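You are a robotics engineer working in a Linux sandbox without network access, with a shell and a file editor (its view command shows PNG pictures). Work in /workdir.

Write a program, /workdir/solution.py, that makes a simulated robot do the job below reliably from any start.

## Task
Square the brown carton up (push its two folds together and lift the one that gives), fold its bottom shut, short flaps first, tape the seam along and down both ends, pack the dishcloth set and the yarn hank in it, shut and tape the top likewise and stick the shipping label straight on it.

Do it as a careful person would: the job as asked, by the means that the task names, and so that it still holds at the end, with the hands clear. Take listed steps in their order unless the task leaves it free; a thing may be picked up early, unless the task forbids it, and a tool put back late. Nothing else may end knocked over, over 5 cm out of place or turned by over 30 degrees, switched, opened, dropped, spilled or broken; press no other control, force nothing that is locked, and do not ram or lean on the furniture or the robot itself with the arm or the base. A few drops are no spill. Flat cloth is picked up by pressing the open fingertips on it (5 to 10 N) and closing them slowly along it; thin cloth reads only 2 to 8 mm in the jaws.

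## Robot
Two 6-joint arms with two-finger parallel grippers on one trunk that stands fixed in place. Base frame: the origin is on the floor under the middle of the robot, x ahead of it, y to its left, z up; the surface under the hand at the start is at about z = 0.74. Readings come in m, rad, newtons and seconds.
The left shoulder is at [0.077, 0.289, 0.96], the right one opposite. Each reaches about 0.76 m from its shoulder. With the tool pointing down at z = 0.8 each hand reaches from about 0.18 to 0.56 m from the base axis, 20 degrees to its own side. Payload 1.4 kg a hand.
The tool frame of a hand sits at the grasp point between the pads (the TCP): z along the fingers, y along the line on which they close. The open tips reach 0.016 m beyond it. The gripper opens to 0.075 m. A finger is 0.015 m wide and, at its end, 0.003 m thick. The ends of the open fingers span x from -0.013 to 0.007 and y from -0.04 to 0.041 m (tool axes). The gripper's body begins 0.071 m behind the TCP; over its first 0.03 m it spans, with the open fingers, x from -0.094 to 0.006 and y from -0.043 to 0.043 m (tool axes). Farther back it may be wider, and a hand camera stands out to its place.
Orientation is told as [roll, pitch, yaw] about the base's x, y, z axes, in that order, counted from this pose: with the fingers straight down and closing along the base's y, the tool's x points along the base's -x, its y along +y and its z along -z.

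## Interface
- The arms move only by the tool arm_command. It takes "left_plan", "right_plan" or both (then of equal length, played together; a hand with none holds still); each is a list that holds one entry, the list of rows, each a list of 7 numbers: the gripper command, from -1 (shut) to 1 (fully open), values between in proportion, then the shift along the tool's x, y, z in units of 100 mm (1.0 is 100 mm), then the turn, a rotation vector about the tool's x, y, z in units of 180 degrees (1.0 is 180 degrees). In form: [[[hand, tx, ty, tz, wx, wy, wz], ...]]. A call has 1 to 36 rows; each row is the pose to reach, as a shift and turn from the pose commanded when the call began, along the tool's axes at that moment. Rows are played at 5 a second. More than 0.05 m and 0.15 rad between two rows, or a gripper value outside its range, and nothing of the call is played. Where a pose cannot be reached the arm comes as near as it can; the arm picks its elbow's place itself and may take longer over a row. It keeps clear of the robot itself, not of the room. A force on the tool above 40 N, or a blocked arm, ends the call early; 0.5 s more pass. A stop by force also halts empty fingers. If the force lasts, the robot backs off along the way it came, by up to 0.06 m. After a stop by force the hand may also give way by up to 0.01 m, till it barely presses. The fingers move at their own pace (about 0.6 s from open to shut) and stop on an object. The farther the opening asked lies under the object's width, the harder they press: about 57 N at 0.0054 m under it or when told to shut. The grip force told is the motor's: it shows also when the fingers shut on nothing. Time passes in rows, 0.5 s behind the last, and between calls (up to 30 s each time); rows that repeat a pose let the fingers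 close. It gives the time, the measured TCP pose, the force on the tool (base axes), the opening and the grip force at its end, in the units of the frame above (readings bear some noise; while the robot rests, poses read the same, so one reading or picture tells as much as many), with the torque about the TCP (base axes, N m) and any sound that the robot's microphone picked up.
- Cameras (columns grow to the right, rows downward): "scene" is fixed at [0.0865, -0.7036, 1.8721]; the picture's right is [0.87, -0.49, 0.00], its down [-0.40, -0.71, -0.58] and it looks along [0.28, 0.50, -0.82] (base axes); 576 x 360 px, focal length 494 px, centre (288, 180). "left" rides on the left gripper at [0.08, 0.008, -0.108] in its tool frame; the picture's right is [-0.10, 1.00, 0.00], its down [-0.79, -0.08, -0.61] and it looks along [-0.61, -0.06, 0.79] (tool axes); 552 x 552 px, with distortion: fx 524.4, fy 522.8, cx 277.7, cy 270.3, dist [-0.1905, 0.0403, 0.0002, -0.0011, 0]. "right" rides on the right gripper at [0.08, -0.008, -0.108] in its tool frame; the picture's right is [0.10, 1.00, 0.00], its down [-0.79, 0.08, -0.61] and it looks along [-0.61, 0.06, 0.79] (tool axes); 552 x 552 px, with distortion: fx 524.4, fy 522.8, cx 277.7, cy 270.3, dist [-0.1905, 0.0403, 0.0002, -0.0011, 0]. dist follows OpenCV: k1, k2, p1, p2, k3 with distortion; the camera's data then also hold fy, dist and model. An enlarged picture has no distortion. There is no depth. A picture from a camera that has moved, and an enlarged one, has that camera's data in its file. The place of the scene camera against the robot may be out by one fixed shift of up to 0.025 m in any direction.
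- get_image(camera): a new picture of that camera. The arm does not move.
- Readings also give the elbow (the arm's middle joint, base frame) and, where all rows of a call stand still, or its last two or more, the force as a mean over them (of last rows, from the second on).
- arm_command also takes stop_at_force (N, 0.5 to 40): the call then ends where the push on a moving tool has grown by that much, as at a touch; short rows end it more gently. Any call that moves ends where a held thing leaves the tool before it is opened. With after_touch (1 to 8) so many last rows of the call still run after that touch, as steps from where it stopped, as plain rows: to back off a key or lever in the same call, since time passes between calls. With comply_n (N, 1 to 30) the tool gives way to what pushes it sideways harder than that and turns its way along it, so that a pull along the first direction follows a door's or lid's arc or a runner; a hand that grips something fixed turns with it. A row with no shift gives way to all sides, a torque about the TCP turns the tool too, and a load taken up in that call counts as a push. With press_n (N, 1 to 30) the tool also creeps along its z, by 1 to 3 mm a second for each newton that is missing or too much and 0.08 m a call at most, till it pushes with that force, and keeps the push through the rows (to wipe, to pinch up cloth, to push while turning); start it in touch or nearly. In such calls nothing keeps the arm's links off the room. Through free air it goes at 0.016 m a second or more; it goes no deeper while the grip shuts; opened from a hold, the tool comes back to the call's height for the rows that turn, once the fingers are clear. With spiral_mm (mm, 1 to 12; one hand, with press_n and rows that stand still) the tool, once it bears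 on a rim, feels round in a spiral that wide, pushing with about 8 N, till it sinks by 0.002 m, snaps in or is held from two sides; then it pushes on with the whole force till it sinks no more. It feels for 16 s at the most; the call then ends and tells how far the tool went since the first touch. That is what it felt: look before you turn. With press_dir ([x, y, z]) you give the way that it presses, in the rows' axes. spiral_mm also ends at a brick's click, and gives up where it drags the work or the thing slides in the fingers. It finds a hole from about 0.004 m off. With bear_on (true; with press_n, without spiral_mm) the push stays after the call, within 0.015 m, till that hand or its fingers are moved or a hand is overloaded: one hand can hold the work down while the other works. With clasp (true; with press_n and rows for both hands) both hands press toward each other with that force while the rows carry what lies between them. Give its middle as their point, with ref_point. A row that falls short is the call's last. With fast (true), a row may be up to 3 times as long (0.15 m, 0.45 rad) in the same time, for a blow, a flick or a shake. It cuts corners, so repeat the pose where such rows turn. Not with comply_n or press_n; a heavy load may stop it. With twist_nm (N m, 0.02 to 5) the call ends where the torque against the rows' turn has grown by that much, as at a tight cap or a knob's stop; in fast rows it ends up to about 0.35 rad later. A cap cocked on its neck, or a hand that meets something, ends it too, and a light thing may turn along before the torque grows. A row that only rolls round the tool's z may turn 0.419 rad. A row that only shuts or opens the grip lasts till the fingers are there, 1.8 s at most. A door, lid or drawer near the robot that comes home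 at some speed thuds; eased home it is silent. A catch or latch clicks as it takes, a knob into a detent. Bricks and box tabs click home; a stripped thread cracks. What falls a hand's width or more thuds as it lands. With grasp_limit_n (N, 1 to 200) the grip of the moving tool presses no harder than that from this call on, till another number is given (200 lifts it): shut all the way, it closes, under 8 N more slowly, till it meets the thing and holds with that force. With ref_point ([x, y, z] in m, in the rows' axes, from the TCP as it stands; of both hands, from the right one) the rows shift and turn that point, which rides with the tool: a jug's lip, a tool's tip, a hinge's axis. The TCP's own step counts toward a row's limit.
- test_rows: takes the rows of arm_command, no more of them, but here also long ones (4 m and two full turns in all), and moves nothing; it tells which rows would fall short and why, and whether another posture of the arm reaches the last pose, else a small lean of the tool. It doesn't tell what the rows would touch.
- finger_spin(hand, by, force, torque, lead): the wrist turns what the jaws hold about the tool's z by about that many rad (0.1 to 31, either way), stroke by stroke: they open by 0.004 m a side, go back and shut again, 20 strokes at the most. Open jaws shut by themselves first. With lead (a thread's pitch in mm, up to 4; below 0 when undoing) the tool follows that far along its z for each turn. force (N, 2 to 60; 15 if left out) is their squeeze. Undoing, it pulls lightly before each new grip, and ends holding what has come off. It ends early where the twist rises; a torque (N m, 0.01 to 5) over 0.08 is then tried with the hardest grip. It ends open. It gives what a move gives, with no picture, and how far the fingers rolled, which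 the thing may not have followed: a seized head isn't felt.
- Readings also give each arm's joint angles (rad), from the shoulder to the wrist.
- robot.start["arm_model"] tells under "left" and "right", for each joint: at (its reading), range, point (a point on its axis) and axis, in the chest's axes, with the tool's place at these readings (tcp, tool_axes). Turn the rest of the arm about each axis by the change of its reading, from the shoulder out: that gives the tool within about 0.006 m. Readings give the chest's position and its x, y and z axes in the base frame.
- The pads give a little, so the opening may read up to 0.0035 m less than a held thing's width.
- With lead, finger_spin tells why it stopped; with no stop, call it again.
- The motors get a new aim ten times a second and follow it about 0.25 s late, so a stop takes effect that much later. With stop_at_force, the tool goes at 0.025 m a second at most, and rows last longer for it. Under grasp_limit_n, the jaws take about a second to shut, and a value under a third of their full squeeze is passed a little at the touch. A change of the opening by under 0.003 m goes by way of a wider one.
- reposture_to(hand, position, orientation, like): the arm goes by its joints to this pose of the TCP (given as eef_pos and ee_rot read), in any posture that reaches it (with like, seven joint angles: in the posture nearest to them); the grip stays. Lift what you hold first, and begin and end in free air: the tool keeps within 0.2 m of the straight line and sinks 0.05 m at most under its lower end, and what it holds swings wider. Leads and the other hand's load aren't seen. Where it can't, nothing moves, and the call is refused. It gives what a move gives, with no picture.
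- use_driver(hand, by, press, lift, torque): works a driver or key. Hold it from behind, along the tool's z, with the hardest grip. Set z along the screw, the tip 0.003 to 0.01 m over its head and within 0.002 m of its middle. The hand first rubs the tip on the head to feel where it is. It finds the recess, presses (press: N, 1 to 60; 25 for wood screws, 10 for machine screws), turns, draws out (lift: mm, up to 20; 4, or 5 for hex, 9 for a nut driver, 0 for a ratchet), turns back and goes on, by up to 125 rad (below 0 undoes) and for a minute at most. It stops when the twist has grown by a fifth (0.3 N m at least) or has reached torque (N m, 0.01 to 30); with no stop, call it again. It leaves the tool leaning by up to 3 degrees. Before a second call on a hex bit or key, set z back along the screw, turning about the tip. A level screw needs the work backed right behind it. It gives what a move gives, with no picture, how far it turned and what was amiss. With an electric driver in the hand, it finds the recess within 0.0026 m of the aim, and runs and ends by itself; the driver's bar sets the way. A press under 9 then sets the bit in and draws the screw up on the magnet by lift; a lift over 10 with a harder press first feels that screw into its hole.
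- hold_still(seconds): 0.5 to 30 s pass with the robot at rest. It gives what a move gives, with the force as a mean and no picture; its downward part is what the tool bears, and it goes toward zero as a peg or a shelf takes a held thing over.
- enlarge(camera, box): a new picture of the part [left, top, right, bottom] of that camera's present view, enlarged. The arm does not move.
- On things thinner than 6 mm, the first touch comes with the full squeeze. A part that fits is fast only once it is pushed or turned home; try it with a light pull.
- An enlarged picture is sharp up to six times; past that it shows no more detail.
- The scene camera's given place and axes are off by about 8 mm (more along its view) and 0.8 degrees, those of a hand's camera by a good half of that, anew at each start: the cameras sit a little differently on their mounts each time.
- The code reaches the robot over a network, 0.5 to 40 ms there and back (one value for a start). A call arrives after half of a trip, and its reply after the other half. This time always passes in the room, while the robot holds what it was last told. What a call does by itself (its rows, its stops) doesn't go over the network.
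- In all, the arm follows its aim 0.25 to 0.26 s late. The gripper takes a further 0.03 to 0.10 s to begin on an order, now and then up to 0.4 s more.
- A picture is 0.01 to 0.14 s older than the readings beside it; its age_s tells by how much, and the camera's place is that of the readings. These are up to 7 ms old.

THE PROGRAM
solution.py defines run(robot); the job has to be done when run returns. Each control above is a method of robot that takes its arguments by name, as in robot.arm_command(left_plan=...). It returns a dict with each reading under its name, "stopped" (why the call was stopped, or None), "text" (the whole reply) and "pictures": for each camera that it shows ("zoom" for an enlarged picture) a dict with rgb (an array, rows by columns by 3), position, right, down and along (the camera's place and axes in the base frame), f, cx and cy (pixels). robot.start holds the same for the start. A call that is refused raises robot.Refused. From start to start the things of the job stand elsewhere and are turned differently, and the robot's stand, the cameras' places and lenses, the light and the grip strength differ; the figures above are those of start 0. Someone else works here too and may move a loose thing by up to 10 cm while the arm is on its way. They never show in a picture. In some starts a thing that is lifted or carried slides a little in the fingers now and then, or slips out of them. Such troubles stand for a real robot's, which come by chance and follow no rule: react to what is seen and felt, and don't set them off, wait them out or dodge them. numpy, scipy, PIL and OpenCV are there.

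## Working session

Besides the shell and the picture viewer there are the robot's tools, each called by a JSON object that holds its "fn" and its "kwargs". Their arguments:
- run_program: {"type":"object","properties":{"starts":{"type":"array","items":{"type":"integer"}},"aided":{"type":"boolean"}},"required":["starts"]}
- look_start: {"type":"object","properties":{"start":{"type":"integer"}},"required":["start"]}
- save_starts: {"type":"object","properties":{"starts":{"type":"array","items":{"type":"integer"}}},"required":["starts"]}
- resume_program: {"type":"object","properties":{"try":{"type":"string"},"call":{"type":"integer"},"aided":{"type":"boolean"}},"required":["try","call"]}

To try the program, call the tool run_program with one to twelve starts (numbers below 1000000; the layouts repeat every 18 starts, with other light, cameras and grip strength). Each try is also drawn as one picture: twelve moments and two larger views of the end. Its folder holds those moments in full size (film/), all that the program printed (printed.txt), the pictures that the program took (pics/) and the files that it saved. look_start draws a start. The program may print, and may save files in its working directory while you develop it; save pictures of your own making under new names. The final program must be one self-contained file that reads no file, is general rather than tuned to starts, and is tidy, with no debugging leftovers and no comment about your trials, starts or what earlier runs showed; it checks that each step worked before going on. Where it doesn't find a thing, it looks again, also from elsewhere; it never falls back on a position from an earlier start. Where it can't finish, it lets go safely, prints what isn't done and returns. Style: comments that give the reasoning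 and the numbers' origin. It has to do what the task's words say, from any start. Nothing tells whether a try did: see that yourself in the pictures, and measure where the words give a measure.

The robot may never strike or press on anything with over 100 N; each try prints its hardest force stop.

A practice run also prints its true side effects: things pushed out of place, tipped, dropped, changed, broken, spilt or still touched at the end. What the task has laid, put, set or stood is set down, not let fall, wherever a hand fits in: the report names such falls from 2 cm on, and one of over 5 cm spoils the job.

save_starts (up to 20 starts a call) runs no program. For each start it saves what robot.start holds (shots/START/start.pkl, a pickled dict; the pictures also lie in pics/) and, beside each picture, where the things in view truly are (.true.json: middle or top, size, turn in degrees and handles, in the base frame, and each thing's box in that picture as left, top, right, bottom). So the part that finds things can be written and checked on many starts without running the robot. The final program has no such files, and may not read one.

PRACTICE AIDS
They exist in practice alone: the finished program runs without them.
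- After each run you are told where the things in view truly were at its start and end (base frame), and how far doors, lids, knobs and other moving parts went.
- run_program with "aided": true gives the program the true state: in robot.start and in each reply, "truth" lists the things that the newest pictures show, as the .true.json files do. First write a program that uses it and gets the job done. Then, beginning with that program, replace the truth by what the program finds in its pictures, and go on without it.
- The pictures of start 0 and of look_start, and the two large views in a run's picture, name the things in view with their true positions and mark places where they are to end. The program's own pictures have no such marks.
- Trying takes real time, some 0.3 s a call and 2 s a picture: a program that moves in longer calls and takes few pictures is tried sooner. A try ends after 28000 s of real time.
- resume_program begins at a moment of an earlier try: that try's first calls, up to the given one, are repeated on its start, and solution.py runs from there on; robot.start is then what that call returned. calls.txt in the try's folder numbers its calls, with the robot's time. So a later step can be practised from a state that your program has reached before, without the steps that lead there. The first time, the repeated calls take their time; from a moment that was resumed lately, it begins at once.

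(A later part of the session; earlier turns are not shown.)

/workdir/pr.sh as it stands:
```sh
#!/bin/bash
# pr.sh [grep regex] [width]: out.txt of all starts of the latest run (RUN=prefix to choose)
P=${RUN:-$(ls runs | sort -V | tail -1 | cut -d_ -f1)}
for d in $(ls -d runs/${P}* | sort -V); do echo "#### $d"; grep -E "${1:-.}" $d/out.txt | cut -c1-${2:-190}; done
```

View /workdir/v/a.png

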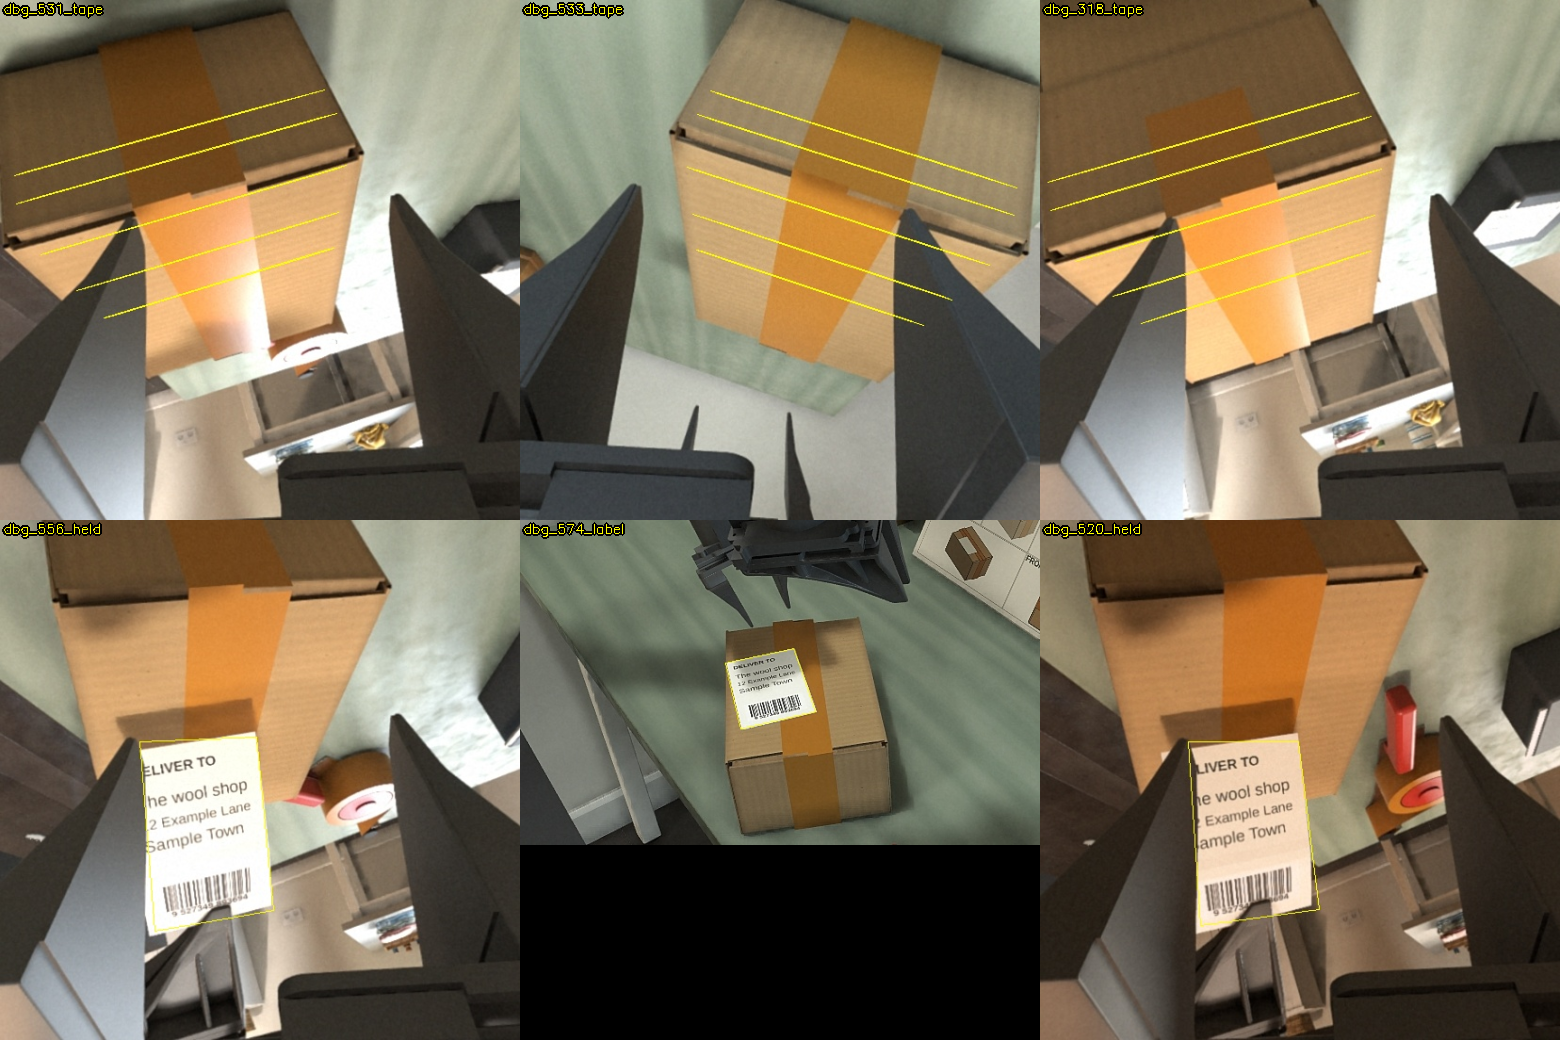

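```bash
cd /workdir && cat src/1_geometry.py src/4_sight.py
```

```text
"""Make up a flat carton, tape its bottom, pack it, tape its top and label it.

Lengths are in metres and forces in newtons. Joint angles are in radians, all
other angles in degrees. A pose is a 4 x 4 matrix in the base frame.
"""
import re
from contextlib import suppress
from dataclasses import dataclass
from functools import partial
from itertools import product

import cv2
import numpy as np
from scipy.ndimage import binary_fill_holes
from scipy.optimize import least_squares, minimize
from scipy.spatial import cKDTree
from scipy.spatial.transform import Rotation

LEFT, RIGHT = "left", "right"
SIDE, OTHER = {LEFT: 1, RIGHT: -1}, {LEFT: RIGHT, RIGHT: LEFT}
TABLE = 0.74
WIDE = 0.075  # the jaws' full opening


class Setback(Exception):
    """A step did not have the effect that it should have had."""


# ------------------------------------------------------------------ geometry

def at(x=0.0, y=0.0, z=0.0):
    pose = np.eye(4)
    pose[:3, 3] = x, y, z
    return pose


def about(axis, degrees):
    """A turn about a coordinate axis; an array of angles gives a stack."""
    angle = np.radians(degrees)
    pose = np.zeros(angle.shape + (4, 4)) + np.eye(4)
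    i, j = (axis + 1) % 3, (axis + 2) % 3
    pose[..., i, i] = pose[..., j, j] = np.cos(angle)
    pose[..., j, i] = np.sin(angle)
    pose[..., i, j] = -np.sin(angle)
    return pose


def rx(degrees):
    return about(0, degrees)


def ry(degrees):
    return about(1, degrees)


def rz(degrees):
    return about(2, degrees)


inverse = np.linalg.inv


def length(vectors):
    return np.linalg.norm(vectors, axis=-1)


def apply(pose, points):
    return np.asarray(points, float) @ pose[:3, :3].T + pose[:3, 3]


def on_table(x, y, yaw=0.0):
    return at(x, y, TABLE) @ rz(yaw)


def yaw_of(pose):
    return np.degrees(np.arctan2(pose[1, 0], pose[0, 0]))


def wrap(degrees, period=360):
    return (degrees + period / 2) % period - period / 2


def apart(a, b):
    return length(a[:3, 3] - b[:3, 3])


def turn_between(a, b):
    """The rotation vector (rad) from pose a to pose b, in a's axes."""
    return Rotation.from_matrix(a[:3, :3].T @ b[:3, :3]).as_rotvec()


def blend(a, b, share):
    pose = a + share * (b - a)
    step = Rotation.from_rotvec(share * turn_between(a, b))
    pose[:3, :3] = a[:3, :3] @ step.as_matrix()
    return pose


def nudged(shift, turn):
    """A pose from a shift and a rotation vector (rad)."""
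    pose = at(*shift)
    pose[:3, :3] = Rotation.from_rotvec(turn).as_matrix()
    return pose


def corners(xs, ys, zs):
    return np.array(list(product(xs, ys, zs)), float)


DOWN = np.diag([-1.0, 1.0, -1.0, 1.0])  # the tool at roll = pitch = yaw = 0
TIP = np.array([-0.003, 0.0, 0.016])  # the middle of the fingers' ends


def tool_at(x, y, z, heading=0.0, lean=0.0, roll=0.0, spin=0.0):
    """The TCP's pose. From straight down, the fingers lean to point toward
    the heading, roll to point to its left, and spin about their own axis."""
    return at(x, y, z) @ rz(heading) @ ry(-lean) @ rx(roll) @ rz(spin) @ DOWN


def tips_at(*place, **angles):
    """As tool_at, but it is the fingers' ends that come to the place."""
    return tool_at(*place, **angles) @ at(*-TIP)


def from_end(hand, x, out, z, slant, lean=0.0, camera=1):
    """Fingers that come in from the hand's own end of the carton, slanted
    inward and closing across it, with their ends `out` from its middle. The
    hand's camera is on the inner side (1) or the outer one (-1)."""
    side = SIDE[hand]
    return tips_at(x, side * out, z, lean=lean, roll=-side * slant,
                   spin=90 * side * camera)


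# ------------------------------------------------------------- the arm model

# Link lengths and joint ranges are those of robot.start["arm_model"].
LOWEST = np.array([-2.583, -1.536, 0.035, -1.536, 0.035, -2.059])
HIGHEST = np.array([3.019, 2.059, 3.054, 1.536, 3.107, 2.059])
UPPER_ARM, FOREARM, FOREARM_RISE, WRIST = 0.264, 0.245, 0.06, 0.074
SHOULDER_OUT = 0.02
WRIST_TO_TCP = np.array([0.044, 0.0, 0.1663])
# Measured: a motor's torque over its deflection (N m / rad), and how far
# friction makes it trail its aim while it moves (rad).
STIFFNESS = np.array([80.0, 80.0, 80.0, 14.0, 12.0, 10.0])
TRAIL = np.array([0.006, 0.011, 0.010, 0.007, 0.009, 0.009])
# Measured with the cameras: what the readings miss. Behind the motors, the
# joints flex (rad / N m), have play (rad), and sag under a level link (rad).
FLEX = np.array([0.001, 0.001, 0.001, 0.008, 0.008, 0.008])
PLAY = np.array([0.0027, 0.0007, 0.0005, 0.0003, 0.0009, 0.0007])
SAG = np.array([0.008, 0.005, 0.009])


def mount(hand):
    return np.array([0.06, 0.3 * SIDE[hand], 0.96])


def bearing(hand, point):
    """The direction from an arm's mount to a point."""
    x, y = point[:2] - mount(hand)[:2]
    return np.degrees(np.arctan2(y, x))


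def links(hand, joints):
    """The poses of upper arm, forearm, wrist and tool."""
    side, q = SIDE[hand], np.degrees(np.moveaxis(joints, -1, 0))
    upper = at(*mount(hand)) @ rz(-side * q[0]) @ at(SHOULDER_OUT) @ ry(q[1])
    fore = upper @ at(z=UPPER_ARM) @ ry(q[2] - 90)
    wrist = fore @ at(FOREARM, 0, FOREARM_RISE) @ ry(q[3])
    tool = (wrist @ at(WRIST) @ rz(side * (q[4] - 90)) @ rx(-side * q[5])
            @ ry(90) @ at(*WRIST_TO_TCP))
    return upper, fore, wrist, tool


def tool_of(hand, joints):
    return links(hand, joints)[3]


def joints_of(hand, poses, zero=0.0):
    """The joint angles for poses, and how far (rad) they stay from the limits
    of range and reach; that is negative for a pose out of reach. The limits
    hold both for the joints and for their readings, which are `zero` less."""
    side, poses = SIDE[hand], np.asarray(poses)
    centre = poses[..., :3, 3] - poses[..., :3, :3] @ WRIST_TO_TCP
    x, y, z = np.moveaxis(centre - mount(hand), -1, 0)
    swing = np.arctan2(y, x)
    rest = rz(-np.degrees(swing)) @ poses @ ry(-90)
    pitch = np.arctan2(-rest[..., 2, 0], rest[..., 0, 0])
    yaw = np.arcsin(np.clip(rest[..., 1, 0], -1, 1))
    roll = np.arctan2(-rest[..., 1, 2], rest[..., 1, 1])
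    out = np.hypot(x, y) - SHOULDER_OUT - WRIST * np.cos(pitch)
    up = z + WRIST * np.sin(pitch)
    a, b, span = UPPER_ARM, np.hypot(FOREARM, FOREARM_RISE), np.hypot(out, up)
    bend = np.arccos(np.clip((span**2 - a**2 - b**2) / (2 * a * b), -1, 1))
    shoulder = (np.arctan2(out, up)
                - np.arctan2(b * np.sin(bend), a + b * np.cos(bend)))
    elbow = bend + np.arctan2(FOREARM_RISE, FOREARM)
    joints = np.stack([-side * swing, shoulder, elbow,
                       pitch - shoulder - elbow + np.pi / 2,
                       np.pi / 2 + side * yaw, -side * roll], -1)
    spare = np.minimum(joints - LOWEST - np.maximum(zero, 0),
                       HIGHEST + np.minimum(zero, 0) - joints).min(-1)
    return joints, np.minimum(spare, 10 * (a + b - span))


def torques(hand, joints, point, force):
    """The joint torques with which a point of the tool exerts a force."""
    nudge = 1e-5
    tools = tool_of(hand, joints + nudge * np.eye(7, 6))
    places = (tools @ np.append(point, 1))[:, :3]
    return (places[:6] - places[6]) @ force / nudge


# The arm's bulk as balls (x, y, z, radius) on its links, from the gripper's
# given spans and from pictures of the arm. A finger is a wedge.
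UPPER_ARM_BALLS = [(0, 0, z, 0.045) for z in (0.1, 0.155, 0.21, 0.264)]
FOREARM_BALLS = [(x, 0, 0.06, 0.04) for x in (0.03, 0.085, 0.14, 0.195, 0.245)]
WRIST_BALLS = [(0.03, 0, 0.04, 0.035), (0.074, 0, 0.06, 0.04)]
PALM_BALLS = (
    [(x, y, -0.088, 0.017) for x in (-0.012, -0.076) for y in (-0.03, 0, 0.03)]
    + [(-0.044, 0, z, 0.033) for z in (-0.115, -0.145, -0.175)]
    + [(0.015, 0, -0.11, 0.008), (0.045, 0, -0.11, 0.008),
       (0.08, 0, -0.11, 0.02)])
ARM_BALLS = len(UPPER_ARM_BALLS + FOREARM_BALLS + WRIST_BALLS + PALM_BALLS)
FINGER_BALLS = np.array(
    [(-0.003, 0.002, 0.012, 0.004), (-0.006, 0.002, -0.005, 0.006)]
    + [(x, 0.005, -0.028, 0.008) for x in (-0.003, -0.022)]
    + [(x, 0.01, -0.05, 0.011) for x in (-0.005, -0.028, -0.05)]
    + [(x, 0.016, -0.07, 0.014) for x in (-0.008, -0.033, -0.058, -0.082)])


def finger_balls(opening):
    finger = FINGER_BALLS + (0, opening / 2, 0, 0)
    return np.vstack([finger, finger * (1, -1, 1, 1)])


def place_balls(poses, balls):
    """Balls given in a frame, at each of that frame's poses."""
    balls = np.asarray(balls, float)
    points = np.column_stack([balls[:, :3], np.ones(len(balls))])
    placed = points @ np.swapaxes(poses, -1, -2)
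    placed[..., 3] = balls[:, 3]
    return placed


@dataclass
class Block:
    """A box in a frame of its own, between two opposite corners."""
    frame: np.ndarray
    low: tuple
    high: tuple

    def distance(self, points):
        """How far points are outside of it (negative inside)."""
        local = apply(inverse(self.frame), points)
        beyond = np.maximum(self.low - local, local - self.high)
        return length(np.maximum(beyond, 0)) + np.minimum(beyond.max(-1), 0)

    def points(self, count):
        """A grid through it, with so many points along each edge."""
        return apply(self.frame, corners(*np.linspace(self.low, self.high, count).T))

    def gap(self, balls):
        return (self.distance(balls[..., :3]) - balls[..., 3]).min(-1)


def gap_between(balls, others):
    spans = length(balls[..., :, None, :3] - others[..., None, :, :3])
    return (spans - balls[..., :, None, 3] - others[..., None, :, 3]).min((-2, -1))


# --------------------------------------------------------------------- sight

def above(values, level, blur=0.03):
    """0 well below a level, 1 well above it."""
    return np.clip(0.5 + (values - level) / (2 * blur), 0, 1)


def disc(radius):
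    size = 2 * max(int(round(radius)), 1) + 1
    return cv2.getStructuringElement(cv2.MORPH_ELLIPSE, (size, size))


def paint(size, outlines):
    """A mask of the convex hulls of these sets of pixel positions."""
    mask = np.zeros(size, np.uint8)
    for pixels in outlines:
        hull = cv2.convexHull(np.int32(16 * np.clip(pixels, -9999, 9999)))
        cv2.fillConvexPoly(mask, hull, 1, shift=4)
    return mask


def given_pose(picture):
    """The camera's frame (right, down, along) as the picture's data tell it."""
    axes = np.transpose([picture[key] for key in ("right", "down", "along")])
    return nudged(picture["position"], Rotation.from_matrix(axes).as_rotvec())


class View:
    """One picture. Colours are logarithms of channel ratios, counted from
    the green table's: that takes out the exposure and the colour cast."""

    def __init__(self, picture, pose, tint):
        rgb = picture["rgb"]
        self.size = rgb.shape[:2]
        self.pose, self.origin, self.axes = pose, pose[:3, 3], pose[:3, :3].T
        self.focal = picture["f"]
        self.centre = np.array([picture["cx"], picture["cy"]])
        if "dist" in picture:
            lens = np.diag([self.focal, picture["fy"], 1.0])
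            lens[:2, 2] = self.centre
            rgb = cv2.undistort(rgb, lens, np.array(picture["dist"], float))
        rgb = cv2.GaussianBlur(rgb.astype(np.float32), (0, 0), 1)
        r, g, b = np.moveaxis(np.log(rgb + 4), -1, 0)
        tones = np.stack([r - g, g - b, g], -1)
        green = (r - g < 0.05) & (abs(2 * g - r - b - 0.25) < 0.11) & (g > 4.2)
        enough = tint is None or green.mean() > 0.08
        self.tint = np.median(tones[green], 0) if enough else tint
        self.red, self.yellow, self.light = np.moveaxis(tones - self.tint, -1, 0)
        self.open = np.ones(self.size, np.float32)  # 0 where something hides it

    def pixels(self, points):
        local = (points - self.origin) @ self.axes.T
        depth = np.maximum(local[..., 2:], 0.02)
        return self.centre + self.focal * local[..., :2] / depth

    def scale(self, point):
        """Pixels to the metre at a point."""
        return self.focal / max((point - self.origin) @ self.axes[2], 0.02)

    def hide(self, balls):
        for ball in balls:
            place = np.clip(self.pixels(ball[:3]), -9999, 9999)
            radius = (ball[3] + 0.012) * self.scale(ball[:3])
            cv2.circle(self.open, tuple(map(int, place)), int(radius), 0, -1)

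    def colour(self, name):
        """How much each pixel has of a colour. Each level lies half way
        between that colour and its nearest neighbour in the scene."""
        red, yellow, light = self.red, self.yellow, self.light
        green = yellow - red  # shade and the light's warmth leave this alone
        grey = above(-green, 0.08) * above(-red, -0.24) * above(yellow, -0.42)
        if name == "table":
            return above(-abs(green), -0.1) * above(-red, -0.15) * above(light, -0.85)
        if name == "board":
            return above(red + yellow, 0.22) * above(red, 0.13) * above(green, -0.3)
        if name == "ink":  # darker than all round it, in strokes under 4 mm wide
            found = above(self.closed(light, 0.004) - light, 0.16, 0.05)
            return self.closed(found, 0.012)
        if name == "tape":
            return above(red, 0.25) * above(yellow - 0.6 * red, 0.27)
        if name == "red":
            return above(-green, 0.5, 0.1) * above(red + yellow, 0.25)
        if name == "purple":
            return above(-yellow, 0.36, 0.06) * above(red, 0.16)
        if name == "black":
            return grey * above(-light, 0.05, 0.1)
        # The dishcloth box is a bluer green than the table, or glaring, and
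        # has a lime and a blue wheel printed on it.
        lime = above(green, 0.22) * above(-red, -0.05) * above(yellow, 0.1) * above(light, -1.3, 0.1)
        blue = above(-red, 0.12) * above(-yellow, 0.2) * above(light, -1.3, 0.1)
        mint = (above(-yellow, 0.04, 0.02) * above(-red, -0.04, 0.02)
                * above(green, -0.2) * above(light, -0.5, 0.1))
        glare = above(light + self.tint[2], 5.52, 0.01)
        printed = {"white": grey * above(light, 0.0, 0.1), "lime": lime, "blue": blue,
                   "mint": np.max([lime, blue, mint, glare], 0)}
        # Print is closed over: its strokes and gaps are under 12 mm wide.
        return self.closed(printed[name], 0.012)

    def closed(self, image, width):
        """An image with its dips filled that are under a width, on the table."""
        depth = (TABLE - self.origin[2]) / min(self.axes[2, 2], -0.5)
        radius = np.clip(width / 2 * self.focal / depth, 3, 14)
        return cv2.morphologyEx(np.float32(image), cv2.MORPH_CLOSE, disc(radius))

    def sample(self, image, points, unseen=0.0):
        """An image's values where a grid of points is seen."""
        pixels = np.float32(self.pixels(points))
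        values, seen = (cv2.remap(np.asarray(layer, np.float32), pixels, None,
                                  cv2.INTER_LINEAR) for layer in (image, self.open))
        return values * seen + unseen * (1 - seen)

    def marks(self, sheet):
        """The printed marks on a sheet (a frame's y-z plane): where their rays
        meet it, and what they look like. The sheet is first mapped flat at
        1 mm a pixel, so that they look alike from everywhere."""
        ys, zs = np.arange(-0.28, 0.28, 0.001), np.arange(-0.03, 0.35, 0.001)
        grid = apply(sheet, corners((0,), ys, zs)).reshape(len(ys), len(zs), 3)
        flat = np.uint8(np.clip(160 + 110 * self.sample(self.light, grid), 0, 255))
        found, looks = cv2.SIFT_create(1500).detectAndCompute(flat, None)
        places = [(0, ys[0] + mark.pt[1] / 1000, zs[0] + mark.pt[0] / 1000)
                  for mark in found]
        return np.reshape(places, (-1, 3)), looks if found else np.zeros((0, 128), np.float32)

    def outline(self, frame, shape):
        return paint(self.size, [self.pixels(apply(frame, p)) for p in shape])

    def judge(self, frame, shape, image):
        """The share of a shape that can be seen, and the share of that which
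        has the colour."""
        points = np.vstack([(2 * a + b) / 3 for part in shape for a in part for b in part])
        seen = self.outline(frame, shape) * self.open
        return (self.sample(self.open, apply(frame, [points])).mean(),
                (seen * image).sum() / max(seen.sum(), 1))

    def overlap(self, frame, shape, image):
        """Intersection over union of a shape and the patches of a colour that
        it touches, as far as 0.03 m round it."""
        inside = self.outline(frame, shape) > 0
        _, labels = cv2.connectedComponents(np.uint8(image > 0.5))
        patches = np.isin(labels, labels[inside]) & (labels > 0)
        near = cv2.distanceTransform(np.uint8(~inside), cv2.DIST_L2, 3) < 0.03 * self.scale(frame[:3, 3])
        counted = near & (self.open > 0) & (patches | (self.light > -0.9))
        both, either = inside & patches & counted, (inside | patches) & counted
        return both.sum() / max(either.sum(), 1)

    def fit(self, frame, shapes_of, images, angles=(), stride=0.01):
        """Shift and turn a frame on the table, and change the shapes' angles,
        till each shape covers the most of its colour and the least else. Nearly
        black pixels (fingers, deep shade) count neither way."""
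        lit = above(self.light, -0.9, 0.2)
        worths = [np.float32((image - (1 - image) * lit) * self.open).ravel() for image in images]

        def unpack(x):
            moved = frame @ at(*x[:2] * stride) @ rz(400 * stride * x[2])
            return moved, np.add(angles, 10 * x[3:])

        def cost(x):
            moved, bent = unpack(x)
            return -sum(worth @ self.outline(moved, shape).ravel()
                        for worth, shape in zip(worths, shapes_of(*bent)))

        x = np.zeros(3 + len(angles))
        for size in (1.5, -1.0, 0.4):
            simplex = x + size * np.eye(len(x) + 1, len(x))
            x = minimize(cost, x, method="Nelder-Mead", options={
                "initial_simplex": simplex, "xatol": 0.03, "fatol": 1e9}).x
        return unpack(x)

    def search(self, thing, middle, reach):
        """The best place for a thing within a reach of a point: its colours
        are mapped as from above, and its plan is tried at every turn."""
        cell = 0.004
        half = int(length(np.array(thing.blocks)[..., :2]).max() / cell) + 5
        steps = cell * np.arange(-half - int(reach / cell), half + int(reach / cell) + 1)
        maps = []
        for name, shape in thing.looks:
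            height = TABLE + np.vstack(shape)[:, 2].mean()
            grid = np.stack(np.broadcast_arrays(
                middle[0] + steps, middle[1] + steps[:, None], height), -1)
            maps.append(self.sample(self.colour(name), grid, unseen=0.2))
        best = -np.inf, None
        for yaw in range(0, thing.symmetry, 8):
            score = 0
            for plan, (_, shape) in zip(maps, thing.looks):
                inner = paint((2 * half + 1,) * 2, [
                    half + apply(rz(yaw), part)[:, :2] / cell for part in shape])
                rim = cv2.dilate(inner, disc(5)) - cv2.dilate(inner, disc(1))
                stencil = np.float32(inner / inner.sum() - 0.6 * rim / rim.sum())
                score = score + cv2.matchTemplate(plan, stencil, cv2.TM_CCORR)
            _, top, _, (i, j) = cv2.minMaxLoc(score)
            if top > best[0]:
                best = top, on_table(middle[0] + steps[i + half],
                                     middle[1] + steps[j + half], yaw)
        return best[1]

    def find(self, name, middle, reach):
        """A thing's frame, or None if it does not show near a point."""
        return self.settle(name, self.search(THINGS[name], middle, reach))

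    def settle(self, name, frame):
        """A thing's exact frame from a rough one, or None if it is not there."""
        looks = [(shape, self.colour(colour)) for colour, shape in THINGS[name].looks]
        shapes, images = zip(*looks[:THINGS[name].sharp])
        frame, _ = self.fit(frame, lambda: shapes, images, stride=0.005)
        if name == FLAT:
            frame = self._by_slots(frame)
        seen, match = np.transpose([self.judge(frame, *look) for look in looks])
        match = match[seen > 0.3]
        # One look has to be plain, and together they must not be poor.
        there = match.max(initial=0) > 0.5 and np.prod((match + 0.1) / 0.4) > 1
        return frame if there else None

    def centre_on(self, frame, name):
        """Shift an item along its length till its first look fits best."""
        colour, shape = THINGS[name].looks[0]
        worth = (self.colour(colour) - 0.3) * self.open
        return max((frame @ at(x) for x in sorted(np.arange(-0.04, 0.041, 0.002), key=abs)),
                   key=lambda shifted: (worth * self.outline(shifted, shape)).sum())

    def _by_slots(self, frame):
        """The flat carton's outline fits both ways round. The dark slots
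        between its flaps tell which: they are nearer to the left fold."""
        def darkest(frame):
            xs = np.r_[-0.115:-0.06:12j, 0.06:0.115:12j]
            ys = LONG / 2 - BROAD + np.linspace(-0.015, 0.015, 21)
            points = apply(frame, corners(xs, ys, (0.012,))).reshape(24, 21, 3)
            light = self.sample(self.light, points)
            return np.mean(light.min(1) - np.median(light, 1))
        return min(frame, frame @ at(y=-BROAD) @ rz(180), key=darkest)
```

```bash
cd /workdir && RUN=067 ./pr.sh 'SETBACK|stopped|WARN|packed' 230 | grep -v 'label does not lie' | cut -c1-230
```

```text
#### runs/067_start19
[127] WARN choose set_down:1457 l [(0.49, 0.49, 180.0)] spare 0.16 gap 0.003 walls 0.1s
[191] WARN choose easiest:1782 l [-12.0] spare 0.08 gap 0.000 carton 0.0s
[335] packed (np.float32(0.5), np.float32(0.00430028))
[338] WARN choose _best_way:1359 l [0.0, (0.0, 0.0, -0.0)] spare 0.17 gap 0.003 walls 0.0s
[338] WARN choose _best_way:1359 l [0.0, (0.0, 0.0, -0.0)] spare 0.17 gap 0.003 walls 0.0s
[354] packed (np.float32(0.5), np.float32(0.50581205))
[367] WARN choose easiest:1782 l [-12.0] spare 0.14 gap 0.000 carton 0.0s
[394] WARN route attempt:2191>tape:2322>bring:2298>carry:1712>travel:568 left carton -0.0007 ends -0.0007 34 1.2885
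[464] WARN choose plan:2052 r [-90.0] spare 0.46 gap -0.004 walls 0.0s
[466] WARN choose _best_way:1359 r [0.0, (-0.056, 0.0, 90.0)] spare 0.46 gap -0.004 walls 0.0s
[466] WARN route ttempt:2191>lay_label:2350>take:2087>take:1387>line_up:1373>travel:568 right walls -0.0044 ends -0.0044 30 1.2884
#### runs/067_start20
[185] WARN choose easiest:1782 l [-16.0] spare 0.06 gap 0.000 carton 0.0s
[327] packed (np.float32(0.5845337), np.float32(0.019840771))
[346] packed (np.float32(0.5), np.float32(0.19148071))
[360] WARN choose easiest:1782 l [-12.0] spare 0.07 gap 0.000 carton 0.0s
[386] WARN route attempt:2191>tape:2322>bring:2298>carry:1712>travel:568 left carton -0.0007 ends -0.0007 33 1.3908
#### runs/067_start21
[195] WARN choose easiest:1782 l [-12.0] spare 0.14 gap 0.000 carton 0.0s
[340] packed (np.float32(0.5), np.float32(2.1020865e-06))
[359] packed (np.float32(0.5), np.float32(0.29205093))
[373] WARN choose easiest:1782 r [65.0] spare 0.02 gap 0.028 carton 0.0s
[373] WARN choose easiest:1782 l [-12.0] spare 0.15 gap 0.000 carton 0.0s
[400] WARN route attempt:2191>tape:2322>bring:2298>carry:1712>travel:568 left carton -0.0007 ends -0.0007 33 1.1218
[467] WARN choose plan:2052 r [-90.0] spare 0.52 gap -0.003 tape gun 0.0s
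[469] WARN choose _best_way:1359 r [0.0, (-0.056, 0.0, 90.0)] spare 0.52 gap -0.003 tape gun 0.0s
#### runs/067_start22
[1] WARN route >plan:2244>survey:1211>locate:1127>stand_back:1105>park:583>travel:568 left walls -0.0487 ends -0.0628 7 0.0088
[144] !! attempt:2191>square_up:2277>push_folds_together:1615>_run:410 stopped stopped in row 6 (right hand): the force on the tool passed its limit at 40 N (the readings are from after the stop); the commande
[168] WARN reach attempt:2191>square_up:2270>fold_over:1668 left [-0.56  1.35  0.63  1.71  0.85 -0.75] -0.1706
[203] WARN choose easiest:1782 l [-12.0] spare 0.17 gap 0.000 carton 0.0s
[317] WARN choose carry:1707 r [50.0, 63.0, -1.0] spare 0.04 gap -0.006 tape gun 0.3s
[348] packed (np.float32(0.5), np.float32(0.03814263))
[367] packed (np.float32(0.5), np.float32(0.28431666))
[381] WARN choose easiest:1782 l [-12.0] spare 0.19 gap 0.000 carton 0.0s
[409] WARN route attempt:2191>tape:2322>bring:2298>carry:1712>travel:568 left carton -0.0007 ends -0.0007 37 1.3381
[461] WARN choose carry:1707 r [15.0, 30.0, 1.0] spare 0.02 gap 0.008 label 0.6s
#### runs/067_start27
[210] WARN choose easiest:1782 l [-12.0] spare 0.15 gap 0.000 carton 0.0s
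[262] WARN choose put_gun_back:1897 r [-8.0, 0.028] spare 0.56 gap 0.004 carton 0.1s
[335] WARN choose carry:1707 r [50.0, 57.0, -1.0] spare 0.17 gap 0.001 tape gun 0.3s
[366] packed (np.float32(0.5), np.float32(0.0019672266))
[369] WARN choose _best_way:1359 l [0.0, (0.0, 0.0, -0.0)] spare -0.86 gap 0.021 robot 0.0s
[396] packed (np.float32(0.5), np.float32(0.35347334))
[409] WARN choose easiest:1782 l [-12.0] spare 0.12 gap 0.000 carton 0.0s
[437] WARN choose carry:1707 r [20.0, 24.0, 1.0] spare 0.07 gap 0.004 label 0.4s
[437] WARN route attempt:2191>tape:2322>bring:2298>carry:1712>travel:568 left carton -0.0007 ends -0.0007 32 1.1862
[445] WARN route 5>see_carton:1191>carton_view:1161>stand_back:1105>park:583>travel:568 left carton -0.0004 ends -0.0007 18 1.0327
#### runs/067_start29
[182] WARN choose easiest:1782 l [-12.0] spare 0.05 gap 0.000 carton 0.0s
[325] packed (np.float32(0.5), np.float32(0.0))
[328] WARN choose _best_way:1359 l [0.0, (0.0, 0.0, 180.0)] spare -0.26 gap 0.023 beam 0.0s
[356] packed (np.float32(0.5), np.float32(0.5205602))
[370] WARN choose easiest:1782 l [-12.0] spare 0.07 gap 0.000 carton 0.0s
[398] WARN route attempt:2191>tape:2322>bring:2298>carry:1712>travel:568 left carton -0.0007 ends -0.0007 32 0.0188
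#### runs/067_start30
[199] WARN choose easiest:1782 l [-12.0] spare 0.16 gap 0.000 carton 0.0s
[342] packed (np.float32(0.5), np.float32(0.0350272))
[361] packed (np.float32(0.5), np.float32(0.32456064))
[375] WARN choose easiest:1782 l [-12.0] spare 0.19 gap 0.000 carton 0.0s
[403] WARN route attempt:2191>tape:2322>bring:2298>carry:1712>travel:568 left carton -0.0007 ends -0.0007 34 1.3374
[411] WARN route 5>see_carton:1191>carton_view:1161>stand_back:1105>park:583>travel:568 left carton -0.0019 ends -0.0007 22 1.019
#### runs/067_start31
[184] WARN choose easiest:1782 l [-12.0] spare 0.16 gap 0.000 carton 0.0s
[205] WARN reach attempt:2191>fold_long_flaps:2313>fold_long_flaps:1833 left [0.41 0.7  0.84 1.52 1.27 1.83] -0.0619
[325] packed (np.float32(0.5), np.float32(0.07376323))
[328] WARN choose _best_way:1359 l [0.0, (0.0, 0.0, -0.0)] spare -1.07 gap 0.025 robot 0.0s
[341] !! attempt:2191>pack:2340>take_item:1408>_run:410 stopped stopped in row 4 (left hand): the held thing left the tool; the commanded pose is now the measured one
[341] SETBACK pack:2340>take_item:1408 stopped in row 4 (left hand): the held thing left the tool; the commanded pose is now the measured one T fw[.508,.051,.792]-86 t90 wall 90 b[90,90,90,90] t[0,-,-1,-]
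[353] WARN choose _best_way:1359 l [0.0, (0.0, 0.0, -0.0)] spare -0.74 gap 0.025 robot 0.0s
[360] !! attempt:2191>pack:2341>set_down:1459>travel:569>_run:410 stopped stopped in row 18 (left hand): the arm was blocked; the commanded pose is now the measured one
[360] SETBACK pack:2341>set_down:1459>travel:569 stopped in row 18 (left hand): the arm was blocked; the commanded pose is now the measured one T mid(.431,.046,.792,4.1) fw[.508,.051,.792]-86 t90 wall 90 b[90,90,90,90] t[0,-,-1,0]
[387] packed (np.float32(0.5), np.float32(0.34941927))
[402] WARN choose easiest:1782 l [-12.0] spare 0.13 gap 0.000 carton 0.0s
[523] WARN reach attempt:2191>lay_label:2351>lay:2108 right [ 0.31  0.14  2.62 -0.38  0.81 -2.1 ] -0.036
[528] !! attempt:2191>press_label:2354>press_on:2115>_run:410 stopped stopped in row 3 (left hand): the force on the tool passed its limit at 40 N (the readings are from after the stop); the commanded
[546] WARN reach attempt:2191>press_label:2354>press_on:2113 left [ 0.59  0.14  1.13  1.53  1.57 -1.25] -0.0686
[552] !! attempt:2191>press_label:2354>press_on:2115>_run:410 stopped stopped in row 3 (left hand): the force on the tool passed its limit at 40 N (the readings are from after the stop); the commanded
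[565] WARN reach attempt:2191>press_label:2354>press_on:2113 left [ 0.59  0.14  1.13  1.53  1.57 -1.25] -0.0686
[582] WARN reach attempt:2191>press_label:2354>press_on:2113 left [ 0.59  0.14  1.13  1.53  1.57 -1.25] -0.0686
[585] !! attempt:2191>press_label:2354>press_on:2115>_run:410 stopped stopped in row 3 (left hand): the force on the tool passed its limit at 40 N (the readings are from after the stop); the commanded
[601] WARN reach attempt:2191>press_label:2354>press_on:2113 left [ 0.59  0.14  1.13  1.53  1.57 -1.25] -0.0686
[618] WARN reach attempt:2191>press_label:2354>press_on:2113 left [ 0.59  0.14  1.13  1.53  1.57 -1.25] -0.0686
#### runs/067_start32
[194] WARN choose easiest:1782 l [-12.0] spare 0.07 gap 0.000 carton 0.0s
[221] WARN route attempt:2191>tape:2322>bring:2298>carry:1712>travel:568 left carton -0.0007 ends -0.0007 37 1.3094
[326] WARN choose carry:1707 r [45.0, 45.0, 1.0] spare 0.07 gap 0.004 label 0.4s
[359] packed (np.float32(0.75), np.float32(0.021520993))
[378] packed (np.float32(0.5), np.float32(0.35828376))
[391] WARN choose easiest:1782 l [-12.0] spare 0.07 gap 0.000 carton 0.0s
[418] WARN route attempt:2191>tape:2322>bring:2298>carry:1712>travel:568 left carton -0.0007 ends -0.0007 36 1.8404
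#### runs/067_start33
[191] WARN choose easiest:1782 l [-12.0] spare 0.21 gap 0.000 carton 0.0s
[215] SETBACK fold_long_flaps:2313>fold_long_flaps:1826 the near flap did not fold T mid(.403,.05,.866,-1.0) fw[.326,.053,.866]-90 t90 wall 88 b[88,89,57,73] t[0,0,2,0]
[368] packed (np.float32(0.5), np.float32(0.021390889))
[371] WARN choose _best_way:1359 l [0.0, (0.0, 0.0, -0.0)] spare -0.47 gap 0.024 robot 0.0s
[398] packed (np.float32(0.5), np.float32(0.46843433))
[411] WARN choose easiest:1782 l [-12.0] spare 0.03 gap 0.000 carton 0.0s
[440] WARN route attempt:2191>tape:2322>bring:2298>carry:1712>travel:568 left carton -0.0007 ends -0.0007 32 1.3085
[464] !! attempt:2191>tape:2326>lay:1964>off_seam:1951>travel:569>_run:410 stopped stopped in row 1 (right hand): the held thing left the tool; the commanded pose is now the measured one
[464] SETBACK tape:2326>lay:1964>off_seam:1951>travel:569 stopped in row 1 (right hand): the held thing left the tool; the commanded pose is now the measured one T fw[.475,.03,.792]-31 t90 wall 92 b[90,90,90,90] t[90,90,83,84]
[559] WARN reach attempt:2191>lay_label:2351>lay:2108 right [ 0.36  0.11  2.63 -0.37  0.83 -2.09] -0.0341
#### runs/067_start35
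[198] WARN choose easiest:1782 l [-12.0] spare 0.14 gap 0.000 carton 0.0s
[227] WARN route attempt:2191>tape:2322>bring:2298>carry:1712>travel:568 left carton -0.0007 ends -0.0007 33 1.4885
[310] WARN choose carry:1707 r [50.0, 63.0, -1.0] spare -0.00 gap 0.001 label 0.3s
[341] packed (np.float32(0.5), np.float32(0.010676208))
[360] packed (np.float32(0.5), np.float32(0.4611934))
[373] WARN choose easiest:1782 l [-12.0] spare 0.11 gap 0.000 carton 0.0s
[402] WARN route attempt:2191>tape:2322>bring:2298>carry:1712>travel:568 left carton -0.0007 ends -0.0007 35 1.2838
[411] WARN route 5>see_carton:1191>carton_view:1161>stand_back:1105>park:583>travel:568 left carton -0.0025 ends -0.0007 25 1.0795
```

```bash
cd /workdir && cat src/6_handling.py; sed -n '/^\[325\]/,/^\[388\]/p' runs/067_start31/out.txt | cut -c1-210; sed -n '/^\[520\]/,/^\[542\]/p' runs/067_start31/out.txt | cut -c1-330
```

```text
# ----------------------------------------------------- taking and setting down

@dataclass
class Grasp:
    """The ways to take a thing."""
    ways: list  # (cost, the tool's poses in its frame, from the hover to the hold)
    opening: float
    width: tuple  # what the jaws may read when they have it
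    force: float


HOVER = 0.07  # from this much higher the fingers clear a thing and can see it


def item_way(flip=0, tilt=0, roll=0):
    """Along the fingers toward an item's middle, and just short of it."""
    line = rz(flip) @ at(z=0.026) @ rx(roll) @ ry(tilt)
    return [line @ at(z=z) @ DOWN for z in (HOVER, 0.008)]


def raised(pose, height):
    return at(z=height) @ pose


class Handling:
    """Picks things up and puts them down."""

    def __init__(self, arms, bench):
        self.arms, self.bench = arms, bench
        self.hold = None  # the left hand's pose in the frame of the item in it

    def _best_way(self, name, grasp):
        return self.arms.choose(
            THINGS[name].hand, grasp.ways, lambda _, way: self.bench.place[name] @ way,
            grasp.opening, (name, "table"), lambda cost, _: cost)[1]

    def within_reach(self, name, grasp):
        poses = self.bench.place[name] @ self._best_way(name, grasp)
        return self.arms.solve(THINGS[name].hand, poses)[1].min() > 0.04

    def line_up(self, name, grasp):
        """Hover over a thing till the hand's camera sees it where the hand
        expects it, since it may have been moved meanwhile. Returns the way."""
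        arms, bench, thing = self.arms, self.bench, THINGS[name]
        for _ in range(5):
            frame, way = bench.place[name], self._best_way(name, grasp)
            arms.travel(thing.hand, frame @ way[0], grasp.opening)
            seen = bench.look(thing.hand).settle(name, frame)
            if seen is None:
                bench.find_again(name)
                continue
            bench.note(name, seen)
            if apart(seen, frame) < 0.02 and abs(yaw_of(inverse(frame) @ seen)) < 8:
                return way
        raise Setback(f"the hand did not get over the {name}")

    def take(self, name, grasp):
        """Shut the fingers on a thing; returns the tool's pose in its frame."""
        arms, hand = self.arms, THINGS[name].hand
        for _ in range(3):
            way = self.line_up(name, grasp)
            poses = self.bench.place[name] @ way
            arms.move({hand: poses}, speed=0.05, dwell=0.2)
            dbg('reach', name, (arms.pose(hand) - poses[-1])[:3, 3])  # dev
            if apart(arms.pose(hand), poses[-1]) < 0.012:
                arms.shut(hand, grasp.force)
                dbg('take', name, arms.opening(hand), xy(self.bench.place[name]), true(name))  # dev
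                if grasp.width[0] < arms.opening(hand) < grasp.width[1]:
                    del arms.room[name]
                    return way[-1]
                arms.move(jaws={hand: grasp.opening}, dwell=0.4)
            arms.move({hand: poses[::-1]})
        raise Setback(f"the fingers did not get hold of the {name}")

    def take_item(self, name, grasp):
        arms, self.hold = self.arms, self.take(name, grasp)
        balls = [(x, 0, 0.026, 0.032) for x in (-0.075, -0.035, 0.035, 0.075)]
        arms.load[LEFT] = Load(name, place_balls(inverse(self.hold), balls), 1.0)
        # An end that lies under the robot's beam is drawn out first.
        ends = apply(self.bench.place[name], corners(*zip(*THINGS[name].blocks[0])))
        out = at(max(BEAM.high[0] + 0.01 - ends[:, 0].min(), 0)) @ arms.aim[LEFT]
        arms.move({LEFT: [raised(out, 0.008), raised(out, HOVER)]}, speed=0.08)
        inhand(LEFT, name, self.hold)  # dev

    def off_centre(self, name):
        """How far along the tool's x the held item's middle lies from its aim."""
        frame = self.arms.pose(LEFT) @ inverse(self.hold)
        seen = self.bench.look(LEFT).centre_on(frame, name)
        return (inverse(frame) @ seen)[0, 3] * self.hold[0, 0]

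    def release(self, hand, opening):
        self.arms.load[hand] = Load()
        self.arms.move(push={hand: 0.0}, jaws={hand: opening}, dwell=0.6)

    def find_what_slipped(self):
        """Jaws that have shut all the way have lost their load. Unless that was
        in the carton, it lies on the table again."""
        arms = self.arms
        for hand, load in list(arms.load.items()):
            if load.weight and arms.opening(hand) < 0.01:
                self.release(hand, WIDE)
                x, y, _ = abs(arms.tips(hand, self.bench.carton))
                if hand == RIGHT or x > HINGE or y > END:
                    self.bench.locate(load.name)

    def set_down(self, needed):
        """Set the item down on the nearest bare place that is out of some
        blocks and where an upright hand can take it again."""
        arms, bench = self.arms, self.bench
        name, hold = arms.load[LEFT].name, self.hold
        old, bare = bench.place[name], cKDTree(bench.bare)
        plan = corners(np.r_[-0.1:0.1:5j], (-0.035, 0.035), (0,))
        blocks = needed + [b for other in (*THINGS, "leaflet", "walls")
                           for b in arms.room.get(other, ())]

        def crowding(frame):
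            points = apply(frame, plan)
            air = min(block.distance(points + (0, 0, 0.025)).min() for block in blocks)
            off_table = max(bare.query(points)[0].max() - 0.008, 0)
            return 40 * (max(0.03 - air, 0) + off_table) + apart(frame, old)

        def poses(frame):
            return [raised(frame @ h, z) for h in (hold, item_way(flip)[-1])
                    for z in (0, HOVER)]

        flip = 0 if hold[0, 0] < 0 else 180
        frames = [on_table(x, y, yaw + flip) for x, y, yaw in product(
            np.arange(0.22, 0.56, 0.03), np.arange(0.1, 0.65, 0.03), range(-90, 91, 30))]
        frames = [f for f in frames if arms.solve(LEFT, poses(f))[1].min() > 0.1]
        options = [(f,) for f in sorted(frames or [old], key=crowding)[:60]]
        frame, = arms.choose(LEFT, options, poses, WIDE, ("table",), crowding)
        dbg('shift', name, xy(old), xy(frame), crowding(frame))  # dev
        arms.travel(LEFT, raised(frame @ hold, HOVER))
        inhand(LEFT, name, hold)  # dev
        arms.move({LEFT: frame @ hold}, push={LEFT: (0, 0, -2)}, speed=0.06)
        self.release(LEFT, WIDE)
        arms.move({LEFT: raised(frame @ hold, HOVER)})
        bench.note(name, frame)

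    def _in_carton(self, z, side=0.0):
        """The hand with an item at a height over the carton's floor, toward its
        near (-1) or its far (1) wall. The hand is too broad to stand upright
        there, so it leans to the middle. High up, the wrist only gets there if
        the fingers point outward."""
        pose = self.bench.carton @ tool_at(0.034 * side, 0, item_way()[-1][2, 3] + z,
                                           lean=14 * side, spin=-90)
        pivot = at(*pose[:3, 3]) @ rz(bearing(LEFT, pose[:3, 3]))
        tilted = pivot @ ry(-np.arange(0, 26, 2)) @ inverse(pivot) @ pose
        return tilted[np.minimum(self.arms.solve(LEFT, tilted)[1], 0.06).argmax()]

    def pack(self, name, side):
        """Lay an item along a long wall of the carton."""
        arms, bench = self.arms, self.bench
        self.take_item(name, UPRIGHT_GRASP)
        way = [self._in_carton(z, share * side) for z, share in (
            (OVER_FLAPS, 0), (0.15, 0), (0.115, 0.2), (0.06, 1), (0.012, 1))]
        arms.travel(LEFT, way[0])
        bench.confirm_carton()
        inhand(LEFT, name, self.hold)  # dev
        off = self.off_centre(name)
        dbg('off', off)  # dev
        if abs(off) > 0.018:  # the hand would then not fit in beside the end wall
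            raise Setback(f"the {name} has slid in the fingers")
        way = way @ at(-off)
        arms.move({LEFT: way}, speed=0.06)
        arms.move(push={LEFT: (0, 0, -2)}, dwell=0.2)
        dbg('pack', arms.tips(LEFT, bench.carton), arms.opening(LEFT), true(name), true())  # dev
        self.release(LEFT, min(arms.opening(LEFT) + 0.012, WIDE))
        arms.move({LEFT: way[::-1]}, speed=0.08)

    def packed(self, side):
        """Whether something hides the board along a long wall of the carton."""
        self.arms.travel(LEFT, self._in_carton(OVER_FLAPS), WIDE)
        view, lying = self.bench.look(LEFT), self.bench.carton @ at(0.04 * side, 0, 0.055)
        patch = [corners((-0.02, 0.02), (-0.08, 0.08), (0,))]
        dbg('packed', view.judge(lying, patch, view.colour("board"))); snap('packed', view, (lying, patch))  # dev
        return view.judge(lying, patch, view.colour("board"))[1] < 0.6


OVER_FLAPS = TOP_UP + FLAP + 0.035
FULL_GRIP = 200
ITEM_GRIP = 12  # the full grip would crush the dishcloth box
# The items are 0.052 and 0.055 m wide; the pads take up to 0.0035 m off that.
# A hand that is to go into the carton has to hold them upright.
UPRIGHT_GRASP = Grasp([(0, item_way(flip)) for flip in (0, 180)], WIDE, (0.03, 0.062), ITEM_GRIP)
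ANY_GRASP = Grasp([(abs(tilt) / 40 + abs(roll) / 11, item_way(flip, tilt, roll))
                   for flip, tilt, roll in product((0, 180), (0, -15, -30), range(-24, 25, 6))],
                  WIDE, (0.03, 0.066), ITEM_GRIP)


[325] packed (np.float32(0.5), np.float32(0.07376323))
[326] == STEP 11 packing the yarn hank t 665.3 cpu 52
[328] carton (0.433, 0.047, 3.9) noted [] iou 0.958 T mid(.431,.046,.792,4.1) fw[.508,.051,.792]-86 t90 wall 90 b[90,-,90,90] t[0,0,-1,0]
[328] WARN choose _best_way:1359 l [0.0, (0.0, 0.0, -0.0)] spare -1.07 gap 0.025 robot 0.0s
[328]  choose _best_way:1359 l [2.932, (-0.004, 0.003, -166.8)] spare 0.10 gap 0.026 yarn hank 0.0s
[330] find yarn hank hand None ('T', [0.64, 0.312, 0.766], -112.4, 0, '')
[330]  choose peer:1115 l [15.0, 0.0, 0.4] spare 0.43 gap 0.044 robot 0.0s
[332] find yarn hank hand (0.631, 0.313, 69.1) ('T', [0.637, 0.309, 0.766], -112.4, 0, '')
[332]  choose _best_way:1359 l [1.091, (0.0, 0.002, -0.0)] spare 0.08 gap 0.029 robot 0.0s
[334] find yarn hank hand (0.641, 0.311, 67.9) ('T', [0.637, 0.309, 0.766], -112.4, 0, '')
[335] reach yarn hank [ 0.011 -0.002  0.032]
[336]  choose _best_way:1359 l [1.636, (0.0, 0.002, -0.0)] spare 0.13 gap 0.030 robot 0.0s
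[338] find yarn hank hand (0.646, 0.307, 68.3) ('T', [0.617, 0.317, 0.766], -112.4, 45, '')
[339] reach yarn hank [0.003 0.002 0.007]
[340] take yarn hank 0.053 (0.646, 0.307, 68.3) ('T', [0.654, 0.311, 0.766], -106.4, 45, '')
[341] !! attempt:2191>pack:2340>take_item:1408>_run:410 stopped stopped in row 4 (left hand): the held thing left the tool; the commanded pose is now the measured one
[341] SETBACK pack:2340>take_item:1408 stopped in row 4 (left hand): the held thing left the tool; the commanded pose is now the measured one T fw[.508,.051,.792]-86 t90 wall 90 b[90,90,90,90] t[0,-,-1,-]
[351] find yarn hank scene (0.653, 0.312, 71.8) ('T', [0.653, 0.31, 0.766], -109.4, 45, '')
[352] find yarn hank scene (0.653, 0.313, 70.9) ('T', [0.653, 0.31, 0.766], -109.4, 45, '')
[353] carton (0.433, 0.048, 3.8) noted [] iou 0.958 T fw[.508,.051,.792]-86 t90 wall 90 b[90,-,-,-] t[0,0,-1,0]
[353] WARN choose _best_way:1359 l [0.0, (0.0, 0.0, -0.0)] spare -0.74 gap 0.025 robot 0.0s
[353]  choose _best_way:1359 l [1.636, (0.0, 0.002, -0.0)] spare 0.10 gap 0.028 robot 0.0s
[355] find yarn hank hand (0.654, 0.311, 70.5) ('T', [0.653, 0.31, 0.766], -109.4, 45, '')
[356] reach yarn hank [0.004 0.    0.008]
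[357] take yarn hank 0.0546 (0.654, 0.311, 70.5) ('T', [0.653, 0.31, 0.766], -109.4, 45, '')
[359] inhand yarn hank 0.0546 [  3. -17.  52.] 
[359]  choose set_down:1457 l [(0.49, 0.31, 90.0)] spare 0.38 gap 0.036 robot 0.1s
[359] shift yarn hank (0.654, 0.311, 70.5) (0.49, 0.31, 90.0) 0.164
[360] !! attempt:2191>pack:2341>set_down:1459>travel:569>_run:410 stopped stopped in row 18 (left hand): the arm was blocked; the commanded pose is now the measured one
[360] SETBACK pack:2341>set_down:1459>travel:569 stopped in row 18 (left hand): the arm was blocked; the commanded pose is now the measured one T mid(.431,.046,.792,4.1) fw[.508,.051,.792]-86 t90 wall 90 b[90,9
[364]  choose set_down:1457 l [(0.43, 0.49, 180.0)] spare 0.32 gap 0.028 robot 0.2s
[364] shift yarn hank (0.654, 0.311, 70.5) (0.43, 0.49, 180.0) 0.2866
[367] inhand yarn hank 0.0546 [ 3.  2. 21.] 
[371] carton (0.433, 0.048, 3.9) noted [] iou 0.958 T fw[.508,.051,.792]-86 t90 wall 90 b[90,-,90,-] t[0,-,-1,-]
[371]  choose _best_way:1359 l [0.0, (0.0, 0.0, -0.0)] spare 0.34 gap 0.028 robot 0.0s
[371]  choose _best_way:1359 l [0.0, (0.0, 0.0, -0.0)] spare 0.34 gap 0.028 robot 0.0s
[373] find yarn hank hand (0.427, 0.491, -179.9) ('T', [0.426, 0.489, 0.766], 0.6, 45, '')
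[374] reach yarn hank [-0.001  0.001 -0.   ]
[375] take yarn hank 0.0519 (0.427, 0.491, -179.9) ('T', [0.425, 0.488, 0.766], 0.6, 45, '')
[377] inhand yarn hank 0.0519 [-1.  4. 31.] 
[379] confirm 0.81 seen 0.74
[379] carton (0.433, 0.05, 3.9) noted [] iou 0.811 0.811 0.811 0.811 0.811 T mid(.431,.046,.792,4.1) fw[.508,.051,.792]-86 t90 wall 90 b[90,90,90,90] t[0,0,-1,0]
[380] inhand yarn hank 0.0519 [-3.  2. 26.] 
[381] off -0.004
[383] pack [0.038 0.002 0.03 ] 0.0519 ('T', [0.469, 0.052, 0.779], -85.4, 59, '') T mid(.431,.046,.792,4.1) fw[.508,.051,.792]-86 t90 wall 90 b[90,90,90,90] t[0,0,-1,0]
[387] packed (np.float32(0.5), np.float32(0.34941927))
[388] == STEP 12 folding the top's short flaps t 775.4 cpu 61
[520] skew (0.002, -0.0, -9.6) [40.383] (np.float32(1.0), np.float32(0.94475216)) ('T', [0.418, -0.024, 0.906], -29.4, 45, '') (0.448, -0.022, -29.1)
[523] WARN reach attempt:2191>lay_label:2351>lay:2108 right [ 0.31  0.14  2.62 -0.38  0.81 -2.1 ] -0.036
[525] == STEP 18 pressing the label on t 1113.8 cpu 85
[528] !! attempt:2191>press_label:2354>press_on:2115>_run:410 stopped stopped in row 3 (left hand): the force on the tool passed its limit at 40 N (the readings are from after the stop); the commanded
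[541] carton (0.449, -0.021, -28.0) noted [] iou 0.974 T mid(.448,-0.024,.792,-28.4) fw[.516,-0.06,.792]-118 t90 wall 90 b[90,-,90,90] t[90,90,90,90]
[542] label (-0.004, 0.01, 8.1) 0.983 ('T', [0.42, -0.014, 0.845], -20.4, 0, '') T mid(.448,-0.024,.792,-28.4) fw[.516,-0.06,.792]-118 t90 wall 90 b[90,-,90,90] t[90,90,90,90]
```

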